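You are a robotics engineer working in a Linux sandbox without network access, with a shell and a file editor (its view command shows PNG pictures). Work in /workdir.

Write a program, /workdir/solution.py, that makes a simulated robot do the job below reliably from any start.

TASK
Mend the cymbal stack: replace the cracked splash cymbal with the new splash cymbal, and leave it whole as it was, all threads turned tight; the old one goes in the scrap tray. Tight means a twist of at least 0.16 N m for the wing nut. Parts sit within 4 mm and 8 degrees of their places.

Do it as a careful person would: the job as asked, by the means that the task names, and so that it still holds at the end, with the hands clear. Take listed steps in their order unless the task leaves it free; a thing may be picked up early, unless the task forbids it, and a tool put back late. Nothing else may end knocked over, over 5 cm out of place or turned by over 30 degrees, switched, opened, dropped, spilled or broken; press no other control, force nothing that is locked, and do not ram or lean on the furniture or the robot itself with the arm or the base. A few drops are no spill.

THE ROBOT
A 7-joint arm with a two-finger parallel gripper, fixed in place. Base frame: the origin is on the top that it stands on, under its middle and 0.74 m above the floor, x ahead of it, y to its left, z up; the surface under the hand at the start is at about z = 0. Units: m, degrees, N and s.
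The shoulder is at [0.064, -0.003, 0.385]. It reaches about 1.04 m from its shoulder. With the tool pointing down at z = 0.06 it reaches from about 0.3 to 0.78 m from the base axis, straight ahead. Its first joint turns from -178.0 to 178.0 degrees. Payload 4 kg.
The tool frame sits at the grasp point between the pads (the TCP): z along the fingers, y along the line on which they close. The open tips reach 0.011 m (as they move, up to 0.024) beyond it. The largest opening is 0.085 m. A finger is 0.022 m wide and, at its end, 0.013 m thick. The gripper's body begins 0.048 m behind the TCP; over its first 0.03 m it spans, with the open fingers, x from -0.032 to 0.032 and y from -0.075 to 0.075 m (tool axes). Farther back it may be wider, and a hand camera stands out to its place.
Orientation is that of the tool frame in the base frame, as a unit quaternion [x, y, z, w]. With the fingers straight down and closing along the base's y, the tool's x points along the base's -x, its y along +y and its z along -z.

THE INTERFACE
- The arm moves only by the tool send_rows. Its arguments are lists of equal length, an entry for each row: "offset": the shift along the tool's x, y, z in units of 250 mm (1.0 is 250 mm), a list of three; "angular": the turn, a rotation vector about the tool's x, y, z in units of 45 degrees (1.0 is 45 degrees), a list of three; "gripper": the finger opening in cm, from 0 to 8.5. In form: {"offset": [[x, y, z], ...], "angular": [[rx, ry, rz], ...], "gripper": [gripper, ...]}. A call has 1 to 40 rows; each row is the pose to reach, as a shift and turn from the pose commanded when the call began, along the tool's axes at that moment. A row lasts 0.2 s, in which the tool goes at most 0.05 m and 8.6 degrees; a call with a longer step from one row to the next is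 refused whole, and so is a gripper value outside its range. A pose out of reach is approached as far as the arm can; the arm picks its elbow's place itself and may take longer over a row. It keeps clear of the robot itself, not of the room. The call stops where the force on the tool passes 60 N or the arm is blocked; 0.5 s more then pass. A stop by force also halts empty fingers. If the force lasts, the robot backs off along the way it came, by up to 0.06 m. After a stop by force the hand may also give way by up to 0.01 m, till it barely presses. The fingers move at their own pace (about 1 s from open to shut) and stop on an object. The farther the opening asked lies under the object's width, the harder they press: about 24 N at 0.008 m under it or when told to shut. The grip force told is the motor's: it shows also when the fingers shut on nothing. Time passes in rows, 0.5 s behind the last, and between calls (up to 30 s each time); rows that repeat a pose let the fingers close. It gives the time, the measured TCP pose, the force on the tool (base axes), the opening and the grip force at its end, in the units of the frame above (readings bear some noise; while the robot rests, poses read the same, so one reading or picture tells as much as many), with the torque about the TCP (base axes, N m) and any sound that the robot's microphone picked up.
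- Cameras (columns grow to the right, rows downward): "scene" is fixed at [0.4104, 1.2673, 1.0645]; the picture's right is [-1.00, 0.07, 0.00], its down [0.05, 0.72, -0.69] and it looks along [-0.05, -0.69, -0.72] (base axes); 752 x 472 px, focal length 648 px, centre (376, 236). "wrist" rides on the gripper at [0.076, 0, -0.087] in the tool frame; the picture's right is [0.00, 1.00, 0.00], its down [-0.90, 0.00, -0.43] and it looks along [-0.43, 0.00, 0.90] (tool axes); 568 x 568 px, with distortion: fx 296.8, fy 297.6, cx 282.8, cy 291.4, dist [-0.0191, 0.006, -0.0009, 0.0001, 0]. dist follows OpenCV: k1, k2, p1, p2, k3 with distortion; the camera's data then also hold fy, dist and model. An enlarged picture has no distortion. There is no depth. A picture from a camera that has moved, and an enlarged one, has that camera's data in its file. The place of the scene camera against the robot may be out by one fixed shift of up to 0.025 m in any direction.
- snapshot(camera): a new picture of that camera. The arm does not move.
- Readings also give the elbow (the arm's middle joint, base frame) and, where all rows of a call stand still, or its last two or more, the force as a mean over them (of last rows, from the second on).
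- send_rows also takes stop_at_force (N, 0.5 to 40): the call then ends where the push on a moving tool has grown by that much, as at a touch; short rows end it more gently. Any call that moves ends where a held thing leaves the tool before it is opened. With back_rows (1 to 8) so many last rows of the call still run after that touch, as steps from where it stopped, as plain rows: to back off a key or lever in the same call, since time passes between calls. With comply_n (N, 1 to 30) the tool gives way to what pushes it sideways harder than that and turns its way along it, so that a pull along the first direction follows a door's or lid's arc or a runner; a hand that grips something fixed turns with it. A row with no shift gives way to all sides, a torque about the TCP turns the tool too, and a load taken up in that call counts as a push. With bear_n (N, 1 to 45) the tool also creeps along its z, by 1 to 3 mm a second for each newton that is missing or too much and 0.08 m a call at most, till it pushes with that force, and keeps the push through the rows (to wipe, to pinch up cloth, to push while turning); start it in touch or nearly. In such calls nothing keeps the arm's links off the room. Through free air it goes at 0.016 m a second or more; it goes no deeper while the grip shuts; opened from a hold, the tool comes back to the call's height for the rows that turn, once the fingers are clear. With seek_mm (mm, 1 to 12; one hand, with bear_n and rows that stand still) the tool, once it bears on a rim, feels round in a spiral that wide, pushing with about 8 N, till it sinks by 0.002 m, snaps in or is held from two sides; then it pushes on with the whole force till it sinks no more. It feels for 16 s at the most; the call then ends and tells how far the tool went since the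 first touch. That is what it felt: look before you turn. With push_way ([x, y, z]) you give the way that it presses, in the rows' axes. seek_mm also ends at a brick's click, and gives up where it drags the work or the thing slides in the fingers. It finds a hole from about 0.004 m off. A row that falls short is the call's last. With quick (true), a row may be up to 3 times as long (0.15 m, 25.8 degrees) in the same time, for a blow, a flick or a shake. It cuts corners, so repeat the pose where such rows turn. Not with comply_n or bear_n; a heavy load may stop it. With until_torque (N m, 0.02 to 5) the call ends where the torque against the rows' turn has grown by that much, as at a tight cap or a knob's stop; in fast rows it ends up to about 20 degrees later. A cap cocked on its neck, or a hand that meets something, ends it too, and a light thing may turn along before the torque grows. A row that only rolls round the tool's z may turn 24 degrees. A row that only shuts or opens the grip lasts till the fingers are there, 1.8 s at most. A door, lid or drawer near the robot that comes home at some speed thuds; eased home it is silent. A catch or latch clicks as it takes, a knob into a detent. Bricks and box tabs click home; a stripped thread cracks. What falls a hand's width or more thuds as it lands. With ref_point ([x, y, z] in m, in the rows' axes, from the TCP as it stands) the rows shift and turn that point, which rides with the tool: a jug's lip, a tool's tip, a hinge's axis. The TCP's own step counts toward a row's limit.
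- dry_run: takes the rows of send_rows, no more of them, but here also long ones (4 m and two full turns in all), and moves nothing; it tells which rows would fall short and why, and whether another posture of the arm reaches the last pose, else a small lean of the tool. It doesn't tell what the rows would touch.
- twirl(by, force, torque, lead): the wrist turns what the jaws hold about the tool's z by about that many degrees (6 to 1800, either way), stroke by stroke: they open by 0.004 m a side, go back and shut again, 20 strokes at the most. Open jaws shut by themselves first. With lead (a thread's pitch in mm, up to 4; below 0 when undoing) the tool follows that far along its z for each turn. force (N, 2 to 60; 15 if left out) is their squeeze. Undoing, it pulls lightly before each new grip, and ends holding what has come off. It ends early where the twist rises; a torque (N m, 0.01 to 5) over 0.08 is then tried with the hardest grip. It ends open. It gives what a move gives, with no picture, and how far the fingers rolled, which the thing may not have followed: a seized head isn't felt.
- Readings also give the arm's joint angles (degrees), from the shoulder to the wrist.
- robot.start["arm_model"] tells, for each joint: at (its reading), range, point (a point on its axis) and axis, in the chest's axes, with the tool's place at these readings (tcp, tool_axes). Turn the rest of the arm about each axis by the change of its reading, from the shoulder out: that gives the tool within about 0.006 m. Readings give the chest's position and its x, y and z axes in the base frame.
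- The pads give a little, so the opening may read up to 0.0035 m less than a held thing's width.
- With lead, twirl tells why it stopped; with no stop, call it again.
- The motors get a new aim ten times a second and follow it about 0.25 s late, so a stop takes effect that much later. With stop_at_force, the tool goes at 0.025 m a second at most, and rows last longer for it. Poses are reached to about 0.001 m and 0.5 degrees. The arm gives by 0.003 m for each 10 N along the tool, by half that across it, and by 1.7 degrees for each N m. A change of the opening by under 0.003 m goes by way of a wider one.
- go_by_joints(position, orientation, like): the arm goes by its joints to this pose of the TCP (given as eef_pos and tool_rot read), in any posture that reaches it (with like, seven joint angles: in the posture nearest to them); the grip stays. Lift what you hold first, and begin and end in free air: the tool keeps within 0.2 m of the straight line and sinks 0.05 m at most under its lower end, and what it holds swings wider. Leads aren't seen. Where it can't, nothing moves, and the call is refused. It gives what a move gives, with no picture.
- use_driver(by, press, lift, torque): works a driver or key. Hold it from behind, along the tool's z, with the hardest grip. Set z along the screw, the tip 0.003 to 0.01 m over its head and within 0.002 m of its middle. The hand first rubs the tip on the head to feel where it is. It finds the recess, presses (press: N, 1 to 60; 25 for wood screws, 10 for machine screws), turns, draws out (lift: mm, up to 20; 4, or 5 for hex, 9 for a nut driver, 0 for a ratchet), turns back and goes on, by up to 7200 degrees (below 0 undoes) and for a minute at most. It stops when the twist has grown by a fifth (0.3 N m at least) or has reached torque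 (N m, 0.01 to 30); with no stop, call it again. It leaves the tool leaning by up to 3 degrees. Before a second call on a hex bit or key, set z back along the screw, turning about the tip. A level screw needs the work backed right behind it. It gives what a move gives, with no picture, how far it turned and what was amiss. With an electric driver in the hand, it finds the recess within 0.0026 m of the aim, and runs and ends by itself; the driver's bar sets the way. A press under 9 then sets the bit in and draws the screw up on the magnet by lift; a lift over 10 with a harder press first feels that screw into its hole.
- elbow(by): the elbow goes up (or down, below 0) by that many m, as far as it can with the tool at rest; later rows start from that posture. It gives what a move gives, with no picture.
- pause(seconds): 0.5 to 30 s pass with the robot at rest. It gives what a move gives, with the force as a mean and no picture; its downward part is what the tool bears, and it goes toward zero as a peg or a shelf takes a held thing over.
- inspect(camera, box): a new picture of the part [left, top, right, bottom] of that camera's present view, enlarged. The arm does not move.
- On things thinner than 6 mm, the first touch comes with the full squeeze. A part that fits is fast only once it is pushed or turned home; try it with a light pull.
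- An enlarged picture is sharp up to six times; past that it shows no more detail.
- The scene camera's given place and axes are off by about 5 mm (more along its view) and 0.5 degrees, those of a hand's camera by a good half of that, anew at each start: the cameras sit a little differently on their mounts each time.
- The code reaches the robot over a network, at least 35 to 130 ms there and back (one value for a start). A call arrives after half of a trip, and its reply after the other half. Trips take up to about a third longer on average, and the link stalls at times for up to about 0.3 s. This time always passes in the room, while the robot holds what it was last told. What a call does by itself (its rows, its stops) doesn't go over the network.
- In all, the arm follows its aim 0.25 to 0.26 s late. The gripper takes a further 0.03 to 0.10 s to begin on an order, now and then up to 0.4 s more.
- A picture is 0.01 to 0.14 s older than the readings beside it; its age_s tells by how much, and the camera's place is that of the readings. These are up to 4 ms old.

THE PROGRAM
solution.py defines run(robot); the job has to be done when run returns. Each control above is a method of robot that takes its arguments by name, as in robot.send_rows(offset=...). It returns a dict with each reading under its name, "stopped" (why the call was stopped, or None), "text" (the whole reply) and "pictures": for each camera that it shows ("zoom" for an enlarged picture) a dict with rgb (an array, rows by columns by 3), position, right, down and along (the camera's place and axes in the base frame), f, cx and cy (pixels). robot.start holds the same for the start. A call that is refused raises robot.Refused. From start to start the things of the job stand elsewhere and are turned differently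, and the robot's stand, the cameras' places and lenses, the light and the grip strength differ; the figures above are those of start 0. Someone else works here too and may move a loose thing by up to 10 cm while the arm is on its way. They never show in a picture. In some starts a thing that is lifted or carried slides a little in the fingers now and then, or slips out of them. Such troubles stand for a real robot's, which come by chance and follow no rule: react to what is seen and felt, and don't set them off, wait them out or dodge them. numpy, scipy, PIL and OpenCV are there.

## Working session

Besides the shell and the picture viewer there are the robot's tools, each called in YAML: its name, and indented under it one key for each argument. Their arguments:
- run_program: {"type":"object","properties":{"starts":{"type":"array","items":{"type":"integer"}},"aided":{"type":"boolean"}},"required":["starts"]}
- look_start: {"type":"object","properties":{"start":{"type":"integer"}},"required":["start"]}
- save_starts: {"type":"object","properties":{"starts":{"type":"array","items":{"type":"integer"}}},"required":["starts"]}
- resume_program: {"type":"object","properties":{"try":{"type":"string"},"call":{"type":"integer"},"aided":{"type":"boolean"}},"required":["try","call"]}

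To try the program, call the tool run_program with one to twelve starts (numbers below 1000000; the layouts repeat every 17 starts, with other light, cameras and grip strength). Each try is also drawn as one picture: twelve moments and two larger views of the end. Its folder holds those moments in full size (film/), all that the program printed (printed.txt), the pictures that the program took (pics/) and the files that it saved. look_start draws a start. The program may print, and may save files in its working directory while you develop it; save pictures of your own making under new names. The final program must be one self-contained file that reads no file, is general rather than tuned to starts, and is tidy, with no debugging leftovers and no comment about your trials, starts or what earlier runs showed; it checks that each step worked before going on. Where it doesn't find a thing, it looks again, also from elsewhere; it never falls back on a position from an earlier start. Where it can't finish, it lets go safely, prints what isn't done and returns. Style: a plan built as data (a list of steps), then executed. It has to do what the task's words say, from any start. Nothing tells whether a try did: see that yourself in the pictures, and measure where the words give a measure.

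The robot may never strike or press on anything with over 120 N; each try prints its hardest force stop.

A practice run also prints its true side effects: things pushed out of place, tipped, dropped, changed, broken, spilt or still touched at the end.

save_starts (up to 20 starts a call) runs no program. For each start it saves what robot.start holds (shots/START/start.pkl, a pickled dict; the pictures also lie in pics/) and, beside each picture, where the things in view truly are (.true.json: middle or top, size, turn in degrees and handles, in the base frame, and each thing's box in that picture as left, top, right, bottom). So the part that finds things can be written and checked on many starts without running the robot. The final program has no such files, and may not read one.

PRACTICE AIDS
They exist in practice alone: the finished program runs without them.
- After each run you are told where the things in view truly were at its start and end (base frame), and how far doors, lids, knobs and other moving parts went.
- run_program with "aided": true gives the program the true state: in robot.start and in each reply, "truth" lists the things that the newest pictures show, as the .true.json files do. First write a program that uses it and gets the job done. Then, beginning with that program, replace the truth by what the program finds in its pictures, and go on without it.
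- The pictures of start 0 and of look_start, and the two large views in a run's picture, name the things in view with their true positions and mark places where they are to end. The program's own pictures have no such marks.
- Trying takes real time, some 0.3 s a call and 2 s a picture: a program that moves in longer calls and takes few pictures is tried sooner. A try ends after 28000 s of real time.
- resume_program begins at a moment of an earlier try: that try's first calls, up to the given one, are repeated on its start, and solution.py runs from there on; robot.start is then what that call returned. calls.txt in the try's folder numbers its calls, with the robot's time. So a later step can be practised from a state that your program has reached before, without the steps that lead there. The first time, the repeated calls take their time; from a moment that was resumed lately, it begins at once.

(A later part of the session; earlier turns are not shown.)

```bash
cd /workdir && cat src/e_parts.py
```

```text
class Eye:
    """The robot's cameras."""

    def __init__(self, robot, arm):
        self.robot, self.arm = robot, arm
        picture = robot.start["pictures"]["wrist"]
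        place, axes = camera_pose(picture)
        self.mount = arm.tool.T @ (place - arm.tcp), arm.tool.T @ axes
        self.whole = self.view(picture)

    def view(self, picture):
        view = View(picture, self.mount, self.arm.tcp, self.arm.tool)
        view.hide_hand(self.arm.gap)
        return view

    def room(self):
        picture = self.robot.snapshot(camera="scene")["pictures"]["scene"]
        return View(picture, camera_pose(picture))

    def look(self, point=None, radius=None):
        """A picture from the hand: the whole view, or an enlarged one of what lies round a point."""
        if point is None:
            return self.view(self.robot.snapshot(camera="wrist")["pictures"]["wrist"])
        self.whole.tcp, self.whole.tool = self.arm.tcp, self.arm.tool
        self.whole.remount(self.mount)
        size, middle = min(self.whole.clear.shape), self.whole.project(point)
        reach = np.abs(self.whole.project(circle(point, radius, self.whole.axes)) - middle).max()
        side = int(np.clip(2 * reach, size / 6, size))
        left, top = np.clip(middle - side / 2, 0, size - side).astype(int).tolist()
        reply = self.robot.inspect(camera="wrist", box=[left, top, left + side, top + side])
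        return self.view(reply["pictures"]["zoom"])


# ----------------------------------------------------------------------------------------------
# The parts

@dataclass(frozen=True)
class Grasp:
    """A way to grip: the opening before it, the one asked in it, and the least and greatest gap that it leaves.

    From above, the TCP is so far over the part's place, and the fingers close along its heading plus one of the swings.
    """
    opened: float
    shut: float
    gaps: tuple
    over: float = 0.0
    swings: tuple = ()


BY_HUB = Grasp(0.036, 0.0, (0.017, 0.027), 0.027, (90, 270))
BY_WING_TIPS = Grasp(0.068, 0.0, (0.012, 0.053), 0.022, (0, 180))
BY_ENDS = Grasp(0.05, 0.0, (0.012, 0.032), 0.027, (90, 270))
BY_SIDES = Grasp(0.052, 0.03, (0.032, 0.042), 0.025, tuple(range(0, 360, 30)))
BY_RIM = Grasp(0.022, 0.0, (0.0012, 0.007))


@dataclass(frozen=True)
class Part:
    """A part with a bore; its place is the middle of the bore's lower end."""
    name: str
    look: Round
    grasp: Grasp
    radius: float
    top: float
    seat: float

    def outlines(self, view, place, axes):
        """The edges that it shows in a view, in its own axes."""
        return [circle(z * UP, radius) for radius, z in self.look.rims]

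    def fit(self, view, place, axes, frame, spread, trials=((0, 0, 0),)):
        """Its place as a picture shows it, and the share of its edges that is seen there.

        spread tells how far it may be shifted along each axis of the frame and turned about it;
        the fit is begun from each of the trial shifts.
        """
        edges = self.outlines(view, place, axes)

        def pose(values):
            return place + frame @ values[:3], turn(frame @ values[3:]) @ axes

        def placed(values):
            middle, turned = pose(values)
            return [(view, middle + edge @ turned.T, 0.0) for edge in edges]

        fits = [fit_outlines(placed, np.r_[shift, 0.0, 0, 0], np.array(spread), (0.004, 0.002, 0.001, 0.0006), 0.0002) for shift in trials]
        values, _, shares = max(fits, key=lambda fit: np.mean(fit[2]) - 10 * np.linalg.norm(fit[0][:3]))
        return pose(values)[0], np.mean(shares)


class Knob(Part):
    """A part that is gripped from above."""

    def station(self, sighting, grasp, swing, lean):
        """The way down to it with the hand leaning about the closing line; about that line a tumbled part is then righted."""
        heading = sighting.heading + swing
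        axes = turn(lean * ahead(heading)) @ facing(heading)
        grip = sighting.place + (grasp.over - TIP_REACH) * UP - axes @ [-np.sign(lean) * FINGER_HALF, 0, TIP_REACH]
        righting = np.clip(lean - sighting.tilt * ahead(swing)[0], -25, 50) - lean
        upright = (turn(righting * ahead(heading)) @ axes).T
        bore = axes.T @ (sighting.place - grip) - 0.0002 * abs(righting) * upright[:, 2]
        hold = Hold(self, grasp, bore, upright, makeshift=lean != 0 or grasp is not self.grasp)
        cost = abs(lean) / 2.5 + (sighting.tilt - abs(righting)) / 1.5 + 8 * (grasp is not self.grasp)
        return Station([(grip - back * axes[:, 2], axes) for back in (0.05 if lean else 0.075, 0.0)], hold, cost)

    def stations(self, sighting, leans):
        grasps = [BY_ENDS if sighting.tilt else self.grasp] + [BY_WING_TIPS] * (self is NUT)
        return [self.station(sighting, grasp, swing, lean) for grasp in grasps for swing in grasp.swings for lean in leans]

    def spheres(self, hold):
        return np.array([[*(hold.bore + hold.axes[:, 2] * 0.012), self.radius]])


@dataclass(frozen=True)
class Dish(Part):
    """A cymbal: the height of its rim over its place, the pitch of pads that lie flat on its brim,
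    how far past its middle it rocks, and how far the rim stays ahead of the TCP in a pinch."""
    rim: float
    brim: float
    pivot: float
    lead: float

    def outlines(self, view, place, axes):
        band = np.vstack([circle((self.rim + z) * UP, self.radius) for z in (-SHEET / 2, SHEET / 2)])
        return [(view.hull(place + band @ axes.T, 240) - place) @ axes]

    def rocked(self, place, heading, tilt):
        """The near point of the rim when that is lifted till the cymbal tilts so much."""
        arm = complex(self.radius + self.pivot, self.rim) * np.exp(1j * math.radians(tilt))
        return place + ahead(heading) * (self.pivot - arm.real) + UP * arm.imag

    def spheres(self, hold):
        rim = circle(hold.bore + self.rim * hold.axes[:, 2], self.radius - 0.003, hold.axes, 20)
        brim = circle(hold.bore + self.rim * 0.6 * hold.axes[:, 2], self.radius * 0.6, hold.axes, 10)
        return np.vstack([np.c_[rim, [0.005] * 20], np.c_[brim, [0.008] * 10], [*hold.bore, 0.02]])


NUT = Knob("wing nut", NUT_LOOK, BY_HUB, WING_RADIUS, NUT_HEIGHT, NUT_SEAT)
FELT = Knob("middle felt", FELT_LOOK, BY_SIDES, FELT_RADIUS, FELT_HEIGHT, FELT_SEAT)
CHIME = Dish("chime", CHIME_LOOK, BY_RIM, CHIME_RADIUS, CHIME_HEIGHT, CHIME_SEAT, rim=0.0193, brim=16.0, pivot=CHIME_FOOT, lead=0.005)
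OLD = Dish("cracked splash", OLD_LOOK, BY_RIM, SPLASH_RADIUS, SHEET, SPLASH_SEAT, rim=-0.01475, brim=-9.6, pivot=0.018, lead=-0.005)
NEW = dataclasses.replace(OLD, name="new splash", look=NEW_LOOK)
LYING = dataclasses.replace(OLD, name="splash that lies on its rim", rim=0.0, pivot=SPLASH_RADIUS)


@dataclass
class Hold:
    """A part in the fingers: its bore and its axes in tool axes, and which way up the hand is.

    A makeshift hold will do to set the part down, but not to put it on the rod.
    """
    part: Part
    grasp: Grasp
    bore: np.ndarray
    axes: np.ndarray
    side: int = 1
    makeshift: bool = False


@dataclass(frozen=True)
class Pinch:
    """The hand at the rim of a cymbal that stands at a place."""
    dish: Dish
    place: np.ndarray
    heading: float
    pitch: float
    side: int
    lead: float

    @property
    def axes(self):
        return facing(self.heading, self.pitch, self.side)

    @property
    def tilt(self):
        """The cymbal's tilt when its brim lies flat between the pads."""
        return self.pitch - self.dish.brim

    def row(self, tilt, opening, slack=0.0, back=0.0, up=0.0):
        """The row that has the lower pad at the rim, or by slack under it, as far as the table allows."""
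        _, across, forward = (self.axes * [1, self.side, 1]).T
        place = (self.dish.rocked(self.place, self.heading, tilt) - self.lead * forward
                 + (max(opening - SHEET, 0) / 2 - slack) * across - back * ahead(self.heading))
        lowest = TIP_REACH * -forward[2] + (opening / 2 + 0.011) * across[2] + 0.0008
        return at(place, max(place[2], lowest) + up), self.axes, opening

    def poses(self):
        rows = [self.row(0, 0.022, back=0.045, up=0.04), self.row(0, 0.022, back=0.04), self.row(0, 0.022),
                self.row(self.tilt, 0.0, up=0.08)]
        return [row[:2] for row in rows]

    def ramp(self):
        """Rows that open the hand and steepen it to a ramp, off which the rim then slides."""
        steps = zip(np.linspace(self.pitch, 45, 7), (0.008, 0.012, 0.016, 0.02, 0.025, 0.03, 0.03))
        rows = [dataclasses.replace(self, pitch=pitch).row(self.tilt, opening) for pitch, opening in steps]
        steps = zip(np.linspace(self.lead, 0.032, 12), np.linspace(self.tilt, 12, 12))
        rows += [dataclasses.replace(self, pitch=45, lead=lead).row(tilt, 0.03) for lead, tilt in steps]
        return rows + [(rows[-1][0] + k * (0.025 * UP - 0.012 * ahead(self.heading)), *rows[-1][1:]) for k in (0, 1, 2, 3)]

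    def hold(self):
        """How the cymbal ends up in the fingers; tilted steeply, it slides till its bore meets the pin."""
        tcp = self.row(self.tilt, 0.0)[0]
        axes = turn(np.cross(UP, ahead(self.heading)) * self.tilt)
        pivot = self.dish.pivot * ahead(self.heading)
        bore = self.axes.T @ (self.place + pivot - axes @ pivot - tcp) + [0, 0, 0.004 if self.tilt > 27 else 0.0]
        return Hold(self.dish, BY_RIM, bore, self.axes.T @ axes, self.side)


def spiral(step, rings, heading=0.0, stretch=1.0):
    """Level offsets on a honeycomb, from the middle outward; stretched, it goes farther along the heading than across."""
    way, side = ahead(heading), ahead(heading + 90)
    spots = [(i + j / 2, j * math.sqrt(0.75)) for i, j in itertools.product(range(-2 * rings, 2 * rings + 1), repeat=2)]
    spots = sorted((round(math.hypot(u, v * stretch), 2), math.atan2(v, u), u, v) for u, v in spots)
    return [step * (u * way + v * side) for reach, _, u, v in spots if reach <= rings]
```

```bash
cd /workdir && sed -n 1,400p src/f_job.py
```

```text
# ----------------------------------------------------------------------------------------------
# The job

class Job:
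    """The steps of the job, with what is known of where each part is."""

    def __init__(self, robot):
        self.robot = robot
        self.room = Room()
        self.planner = Planner(Chain(robot.start), self.room)
        self.arm = Arm(robot, self.planner)
        self.eye = Eye(robot, self.arm)
        self.where = {NUT: "rod", CHIME: "rod", FELT: "rod", OLD: "rod", NEW: "holder"}
        self.places, self.lanes, self.sides = {}, {}, {}
        self.rod = self.hold = None
        self.doubted = np.zeros(3)
        self.stroke_end = self.turned = 0.0

    # Looking

    def look_down(self, place, height, radius=None, headings=range(0, 360, 30)):
        """A picture from so high above a place, with the fingers out of the way."""
        def station(heading):
            axes = facing(heading)
            return Station([(place + height * UP + 0.12 * height * axes[:, 0] - axes @ self.eye.mount[0], axes)], heading)
        self.arm.go([station(heading) for heading in headings])
        return self.eye.look() if radius is None else self.eye.look(place, radius)

    def note(self, part, place):
        self.places[part] = place
        self.room.note(part.name, place, [(part.radius, 0.0, place[2] + part.top)])
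        if self.where[part] == "holder":
            self.room.note("holder", place, HOLDER_TIERS)

    def forget(self, part):
        self.places.pop(part, None)
        self.room.things.pop(part.name, None)

    def note_stack(self):
        self.room.note("stack", self.rod, STAND_TIERS + [(part.radius, part.seat - SPLASH_HEIGHT, part.seat + part.top)
                                                         for part, where in self.where.items() if where == "rod"])

    def note_tray(self, sighting):
        if sighting.score < 0.45:
            raise Trouble("the scrap tray is not to be seen")
        self.room.tray = sighting.place[:2], sighting.heading

    def lookouts(self):
        """Places over which the stack may be in view, the most likely first."""
        start, scene = at(self.arm.tcp, 0.0), self.eye.room()
        guesses = sorted((STACK_LOOK.spot(view, start, 0.45) for view in (self.eye.whole, scene)), key=lambda guess: -guess.score)
        tray = spot_tray([scene], start)
        middle = (start + tray.place) / 2 if tray.score > 0.3 else start
        places = [guess.place for guess in guesses if guess.score > 0.3] + [middle]
        places += [turn(UP * angle) @ middle for angle in (15, -15, 30, -30)]
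        return [place * np.clip(np.linalg.norm(place), 0.42, 0.6) / np.linalg.norm(place) for place in places]

    def survey(self):
        lookouts = self.lookouts()
        self.arm.move(at(self.arm.tcp, max(self.arm.tcp[2], 0.43)), opening=0.085)
        for place in lookouts:
            first = self.look_down(place, 0.53, headings=[heading_of(place), heading_of(place) + 180])
            stack = STACK_LOOK.spot(first, place, 0.35)
            if stack.score > 0.6:
                break
        else:
            raise Trouble("the cymbal stack is not to be seen")
        self.rod = stack.place
        self.note_stack()
        heading = heading_of(first.tool[:, 1])
        views = [first] if apart(place, self.rod) < 0.06 else [first, self.look_down(self.rod, 0.53, headings=[heading])]
        views.append(self.look_down(self.rod, 0.53, headings=[heading + 180]))
        for view in views:
            view.hide(np.vstack([circle(at(self.rod, z), SPLASH_RADIUS + 0.006, count=24) for z in (0.085, 0.115)]))
        cells, table, floor, chart = map_table(views, self.rod)
        if table.sum() * Room.CELL ** 2 < 0.08:
            raise Trouble("the table is not to be made out")
        self.room.chart(cells, table, floor, chart)
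        self.note_tray(spot_tray(views, self.rod))
        new = likeliest(NEW_LOOK.spot(view, self.rod, 0.45, HOLDER_SEAT, lambda cells: np.linalg.norm(cells - self.rod[:2], axis=2) > 0.1)
                   for view in views)
        if new.score < 0.6:
            raise Trouble("the new splash is not to be seen")
        self.note(NEW, new.place)

    def measure(self):
        """Finds the rod and the hand camera's true mount from close pictures of the stack."""
        chime, heading = at(self.rod, CHIME_SEAT + CHIME_HEIGHT), heading_of(self.arm.tool[:, 1])
        rounds = []
        for swing, sense in itertools.product((0, 30, -30), (1, -1)):
            shots = [(0, [0.04, 0, 0.13]), (90, [0.05, 0.045, 0.09]), (180, [0.05, -0.045, 0.09]), (180, [0.01, 0, 0.065])]
            rounds.append(Station([(chime - facing(heading + swing + sense * angle) @ seen, facing(heading + swing + sense * angle))
                                   for angle, seen in shots]))
        views = []
        for pose in self.arm.go(rounds).poses:
            self.arm.move(*pose, rest=1)
            views.append(self.eye.look(chime - 0.02 * UP, 0.075))
        self.eye.mount, rod, agreement = calibrate(views, self.eye.mount, self.rod)
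        if agreement < 0.62:
            raise Trouble("the pictures of the stack do not agree")
        self.rod = rod
        self.note_stack()

    def sight_stack(self, view):
        """Makes sure that the stand is where it was, by the topmost cymbal or felt on it."""
        top = next((part for part in (CHIME, FELT, OLD, NEW) if self.where[part] == "rod"), None)
        look = top.look if isinstance(top, Dish) else SEATED_FELT_LOOK
        here, sighting = (look.spot(view, self.rod, half, top.seat if top else SPLASH_SEAT - FELT_HEIGHT) for half in (0.005, 0.11))
        if sighting.score > max(0.55, here.score + 0.25):
            self.rod = at(look.refine(self.eye.look(sighting.place, 1.4 * look.rims[0][0]), sighting.place), 0.0)
            self.note_stack()
            raise Trouble("the stand is no longer where it was")

    def make_out(self, part, view, near):
        """The part as a picture shows it; where it is not right at the place, the likeliest spot is looked at enlarged."""
        def free(cells):
            if self.on_stack(near):
                return np.abs(np.linalg.norm(cells - self.rod[:2], axis=2) - 0.037) < 0.025
            return self.room.vacant(cells, (part.name, self.where[part]))

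        sighting = part.look.spot(view, near, 0.01, near[2], free if self.on_stack(near) else None)
        if sighting.score < 0.6:
            looks = NUT_RESTS if part is NUT else [part.look]
            guess = likeliest(look.spot(view, near, 0.125, near[2], free) for look in looks)
            view = self.eye.look(guess.place, part.radius + 0.03)
            sighting = likeliest(look.spot(view, guess.place, 0.015, near[2], free) for look in looks)
        if self.on_stack(near):
            sighting.score -= 0.06
        elif not sighting.tilt:
            sighting.place = part.look.refine(view, sighting.place)
        return sighting

    def on_stack(self, place):
        return place[2] > 0.09

    def locate(self, part):
        """Looks for a loose part where it was left, from the other side, on top of the stack, and then all over the table."""
        last = at(self.places[part], HOLDER_SEAT if self.where[part] == "holder" else 0.0)
        cells = grid(last, 0.34, 0.17).reshape(-1, 2)
        cells = sorted(cells[self.room.lookup(self.room.table_top, cells) > 0.5], key=lambda cell: apart(cell, last))
        lookouts = [last] + [at(cell, last[2]) for cell in cells]
        if self.where[part] == "astray":
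            lookouts.insert(2, at(self.rod, NUT_SEAT if self.where[CHIME] == "rod" else SPLASH_SEAT - 0.008))
        doubtful, sure = (0.36, 0.44) if part is NUT else (0.42, 0.5)
        sighting = Sighting(last, 0.0)
        for number, near in enumerate(lookouts):
            about = round(heading_of(self.arm.tool[:, 1])) + 180
            try:
                view = self.look_down(near, 0.34, 0.125 + part.radius, range(about - 90, about + (91 if number == 1 else 270), 30))
            except Trouble:
                continue
            sighting = likeliest([sighting, self.make_out(part, view, near)])
            if sighting.score > sure:
                break
        if sighting.score < doubtful:
            raise Trouble(f"the {part.name} is not to be seen")
        self.note(part, sighting.place)
        return sighting

    def confirm(self, part, place):
        """A last close look before the fingers go to a part; a place that has been checked anew is trusted."""
        view = self.eye.look(place + part.top * UP / 2, part.radius + 0.025)
        seen, share = part.fit(view, place, np.eye(3), np.eye(3), (0.002, 0.002, 0.0005, 0.7, 0.7, 0.1))
        if share > 0.55 and apart(seen, place) < 0.004:
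            return at(seen, place[2])
        if apart(place, self.doubted) < 0.003:
            return place
        self.doubted = place
        if self.where[part] == "rod":
            self.sight_stack(self.look_down(place, 0.3))
        raise Trouble(f"the {part.name} may no longer be where it was")

    def fit_hold(self, part, view, spread, inset=0 * UP):
        """Corrects where the held bore is between the pads by a part that lies so far from it; False where that is not seen."""
        tool = self.arm.tool
        trials = [(x, 0, z) for x in (0, -0.005, 0.005, -0.01, 0.01) for z in (0, spread[2])]
        seen, share = part.fit(view, self.bore() + tool @ inset, tool @ self.hold.axes, tool, spread, trials)
        if share > 0.77:
            self.hold.bore += (tool.T @ (seen - self.bore()) - inset) * [1, 0, 1]
        return share > 0.77

    def sight_hold(self):
        """Looks how the part sits in the fingers; for the chime, True only where the felt lies flat in its cup."""
        part = self.hold.part
        view = self.eye.look(self.bore(), part.radius * 1.25 + 0.012)
        if isinstance(part, Knob):
            return self.fit_hold(part, view, (0.003, 0.0005, 0.003, 0.5, 4.0, 0.3))
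        if part is not CHIME:
            return self.fit_hold(part, view, (0.005, 0.001, 0.0003, 1.2, 0.3, 1.2))
        spread = (0.005, 0.001, 0.005, 1.2, 0.3, 1.2)
        self.fit_hold(CHIME, view, spread)
        return self.fit_hold(FELT, view.reds(), spread, SHEET * self.hold.axes[:, 2] + [0, 0, 0.0006])

    # Holding

    def took(self, hold):
        self.hold, self.where[hold.part] = hold, "hand"
        self.planner.load = hold.part.spheres(hold)
        self.forget(hold.part)
        self.note_stack()

    def left(self, where):
        self.where[self.hold.part] = where
        self.hold, self.planner.load = None, np.zeros((0, 4))
        self.note_stack()

    def holds(self, grasp):
        return self.arm.squeeze > 5 and grasp.gaps[0] < self.arm.gap < grasp.gaps[1]

    def shut_on(self, part, grasp):
        self.arm.grip(grasp.shut)
        if not self.holds(grasp):
            self.arm.grip(max(grasp.opened, 0.062))
            self.arm.shift(-0.05 * self.arm.axes[:, 2])
            raise Trouble(f"the fingers missed the {part.name}")

    def check_hold(self):
        if not self.holds(self.hold.grasp):
            raise Slipped(f"the {self.hold.part.name} is not in the fingers")

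    def bore(self):
        return self.arm.tcp + self.arm.tool @ self.hold.bore

    def sink(self, height, step, force=3.0):
        """Lowers the held part till its bore is at that height; False where it touched on the way."""
        return self.arm.shift((height - self.bore()[2]) * UP, step=step, stop_at_force=force)

    def lift(self, height):
        self.arm.shift(max(height - self.bore()[2], 0.0) * UP, step=0.01)
        self.check_hold()

    # Taking

    def take_knob(self, part):
        """Grips a part from above; where the place is tight, or the part has tumbled, with the hand leaning."""
        seated = self.where[part] == "rod"
        sighting = Sighting(at(self.rod, part.seat), 1.0) if seated else self.locate(part)
        on_stack = self.on_stack(sighting.place)
        stations = part.stations(sighting, (0,) if on_stack else (0, 12, -12, 25, -25, 35, 45))
        if on_stack and not seated:
            for station in stations:
                (grip, axes), station.way.makeshift = station.poses[1], True
                station.cost += 100 * (abs((self.rod - grip) @ axes[:, 0]) < FINGER_HALF + 0.006)
        station = self.arm.go(stations, ignore=(part.name, "stack" if on_stack else "tray"))
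        (ready, axes), (grip, _), hold = *station.poses, station.way
        self.arm.move(ready, opening=hold.grasp.opened)
        if seated or not (on_stack or sighting.tilt):
            grip = grip + self.confirm(part, sighting.place) - sighting.place
        self.arm.move(grip - 0.03 * axes[:, 2], stop_at_force=4)
        if not self.arm.move(grip, step=0.004, stop_at_force=4):
            if self.arm.tcp[2] - grip[2] > 0.007:
                self.arm.move(ready)
                raise Trouble(f"the fingers touched something on the way to the {part.name}")
            grip = at(grip, self.arm.tcp[2] + 0.004)
        self.arm.settle(grip)
        self.shut_on(part, hold.grasp)
        hold.bore += axes.T @ (grip - self.arm.tcp) * [1, 0, 1]
        self.took(hold)
        self.arm.move(ready, step=0.01)
        self.check_hold()

    def pinches(self, dish, where, place, sides=(1, -1), step=6):
        """Stations at the rim of a cymbal; a steeper hand spares the wrist, but tilts the cymbal more."""
        pitches = {"rod": (16.0,) if dish is CHIME else (-3.0, 3.0), "holder": (3.0, 9.0, 15.0, 21.0), "table": (40.0,)}[where]
        pinches = [Pinch(dish, place, heading_of(place) + swing, pitch, side, 0.009 if where == "table" else dish.lead)
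                   for swing in range(-150, 151, step) for pitch in pitches for side in sides]
        return [Station(pinch.poses(), pinch, (pinch.pitch - pitches[0]) / (4 if where == "rod" else 8)
                        + 3 * (pinch.side != self.sides.get(dish, pinch.side))) for pinch in pinches]

    def take_dish(self, dish):
        where = self.where[dish]
        if where != "rod":
            self.locate(dish)
        place = at(self.rod, dish.seat) if where == "rod" else self.places[dish]
        self.arm.move(self.arm.place, opening=0.022)
        pinch = self.arm.go(self.pinches(dish, where, place), ignore=("stack",) if where == "rod" else (dish.name, where)).way
        self.confirm(dish, place)
        ready = pinch.row(0, 0.022, slack=0.003, back=0.033)
        self.arm.move(*pinch.row(0, 0.022, slack=0.003, back=0.04, up=0.012))
        arrived = self.arm.move(*ready, step=0.004, stop_at_force=4)
        if arrived:
            self.arm.settle(ready[0])
            play = self.arm.place - ready[0]
            arrived = self.arm.move(pinch.row(0, 0.022, slack=0.003)[0] + play, step=0.004, stop_at_force=3)
        if not arrived:
            self.arm.move(*pinch.row(0, 0.022, back=0.045, up=0.004))
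            self.arm.shift(0.04 * UP)
            raise Trouble(f"the fingers touched something on the way to the {dish.name}")
        rows = [pinch.row(tilt, 0.022) for tilt in np.linspace(0, pinch.tilt, int(pinch.tilt / 2.5) + 2)]
        rows += [pinch.row(pinch.tilt, opening) for opening in (0.017, 0.012, 0.012, 0.007, 0.0, 0.0, 0.0)]
        self.arm.send([(place + play, axes, opening) for place, axes, opening in rows])
        if not self.holds(BY_RIM):
            self.leave_rim(pinch)
            raise Trouble(f"the fingers missed the {dish.name}")
        self.took(pinch.hold())
        self.lift(place[2] + 0.08)

    # Putting down

    def leave_rim(self, pinch):
        """Lets a pinched cymbal rock down on what it touches, and draws the fingers out."""
        play = self.arm.place - pinch.row(pinch.tilt, 0.0)[0]
        rows = [pinch.row(pinch.tilt, 0.013)] * 2
        rows += [pinch.row(tilt, 0.013) for tilt in np.linspace(pinch.tilt, 0, int(pinch.tilt / 2.5) + 2)]
        opening = 0.013 if pinch.place[2] < 0.01 else 0.022
        rows += [pinch.row(0, opening, slack=0.004, back=back) for back in (0, 0, 0.005, 0.01, 0.015, 0.02, 0.03, 0.04)]
        self.arm.send([(place + play, axes, opening) for place, axes, opening in rows])
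        self.arm.move(pinch.row(0, opening, back=0.045, up=0.04)[0])

    def free_spots(self, part):
        """Places on the bare table round the stack, each with a cost that grows as it gets cramped, far or in the way."""
        cells = grid(self.rod, 0.35, 0.025).reshape(-1, 2)
        gaps = [self.room.distance(np.insert(cells, 2, z, axis=1)) for z in (0.01, SPLASH_SEAT)]
        room = np.min([self.room.lookup(self.room.table_margin, cells), *gaps], axis=0) - part.radius
        cost = (np.maximum(0.07 - room, 0) / 0.03) ** 2 + (np.linalg.norm(cells - self.rod[:2], axis=1) / 0.25) ** 2
        for user, lane in self.lanes.items():
            if user is not part:
                aside = np.linalg.norm(cells[:, None] - lane[:, :2], axis=2) - part.radius
                cost += (np.maximum(0.04 - (outside(aside, lane[:, 2] - part.top) - lane[:, 3]).min(axis=1), 0) / 0.02) ** 2
        return [(at(cells[i], 0.0), cost[i]) for i in np.argsort(cost) if room[i] > 0.012]

    def chime_stations(self, sides):
        return [Station(station.poses[::-1], dataclasses.replace(station.way, lead=CHIME.lead), cost)
                for spot, cost in self.free_spots(CHIME)[:60] for station in self.pinches(CHIME, "table", spot, sides, 20)]

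    def knob_stations(self):
        tools = [turn(angle * UP) @ self.hold.axes.T for angle in range(0, 360, 45)]
        return [Station([(spot + rise * UP - tool @ self.hold.bore, tool) for rise in (0.06, 0.0)],
                        cost=cost + 10 * self.hold.makeshift * apart(spot, self.arm.tcp))
                for spot, cost in self.free_spots(self.hold.part)[:30] for tool in tools]

    def lane(self, station):
        return np.vstack([self.planner.sweep(station), [*station.way.place, station.way.dish.radius]])

    def reserve(self):
        """Chooses which way up the hand takes each cymbal, and notes the lanes in which nothing should be parked."""
        def ends(dish, sides):
            yield self.pinches(dish, "rod", at(self.rod, dish.seat), sides), ("stack",)
            if dish is OLD:
                yield self.tray_stations(sides), ("tray", "stack")
            elif dish is NEW:
                yield self.pinches(NEW, "holder", self.places[NEW], sides), (NEW.name, "holder", "stack")
            else:
                yield self.chime_stations(sides), ()

        for dish in (OLD, NEW, CHIME):
            options = [sum((self.planner.rank(stations, self.arm.joints, ignore)[:1] for stations, ignore in ends(dish, [side])), [])
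                       for side in (1, -1)]
            best = min(options, key=lambda option: (-len(option), sum(station.cost for station in option)))
            if best:
                self.sides[dish], self.lanes[dish] = best[0].way.side, np.vstack([self.lane(station) for station in best])

    def park(self):
        part, grasp = self.hold.part, self.hold.grasp
        if part in (OLD, NEW):
            stations = [station for spot, cost in self.free_spots(part)[:20] for station in self.lay_stations(spot, (self.hold.side,), 30, cost)]
            return self.lay(self.arm.go(stations), "table")
        stations = self.chime_stations((self.hold.side,)) if part is CHIME else self.knob_stations()
        station = self.arm.go(stations, ignore=(), level=self.level())
        self.sink(0.016, 0.02, 6)
        if not any(not self.sink(-0.006, 0.002) and self.bore()[2] < (0.018 if part is CHIME else 0.011) for _ in range(2)):
            self.room.note(f"something under the {part.name}", self.bore(), [(0.04, 0.0, TRAY_RIM)])
            self.lift(0.07)
            raise Trouble(f"the {part.name} did not come down on the table")
        place = station.way.place if part is CHIME else at(self.bore(), 0.0)
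        self.left("table")
        if part is CHIME:
            self.lanes[part] = self.lane(station)
            self.leave_rim(station.way)
        else:
            self.arm.grip(grasp.opened)
            self.arm.shift(0.065 * UP)
        self.note(part, place)

    def level(self):
        """The tool direction that has to stay upright while the part is carried."""
        return self.hold.axes[:, 2] if self.hold.part is CHIME else None

    def lay_stations(self, place, sides, step, cost=0.0, offset=0 * UP):
        """Ways to bring the far edge of a held splash down, so that it comes to lie at a place; an offset is come in from."""
        stations = []
        for heading, pitch, side in itertools.product(range(0, 360, step), (22.0, 17.0), sides):
            pinch = Pinch(LYING, place + offset + 0.003 * ahead(heading), heading, pitch, side, OLD.lead)
            touch, ramp = pinch.row(pinch.tilt, 0.0)[0], pinch.ramp()
            way = [touch + 0.07 * UP - 0.03 * ahead(heading) + 5 * offset, touch + 0.012 * UP + 2.5 * offset, touch + 0.007 * UP]
            if offset @ ahead(heading) < 0.001:
                poses = [(spot, pinch.axes) for spot in way] + [ramp[i][:2] for i in (6, -4, -1)]
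                stations.append(Station(poses, pinch, cost + (22 - pitch) / 3))
        return stations

    def tray_stations(self, sides):
        middle, turned = self.room.tray
        offsets = [u * ahead(turned) + v * ahead(turned + 90) for u, v in itertools.product((0, 0.012, -0.012), repeat=2)]
        return [station for offset in offsets for station in self.lay_stations(at(middle, TRAY_FLOOR), sides, 10, 125 * np.linalg.norm(offset), offset)]

    def lay(self, station, where):
        pinch = station.way
        self.arm.move(*station.poses[1], step=0.015, stop_at_force=3)
        self.arm.move(*station.poses[2], step=0.004, stop_at_force=2)
        self.arm.shift(-0.013 * UP, step=0.002, stop_at_force=2)
```

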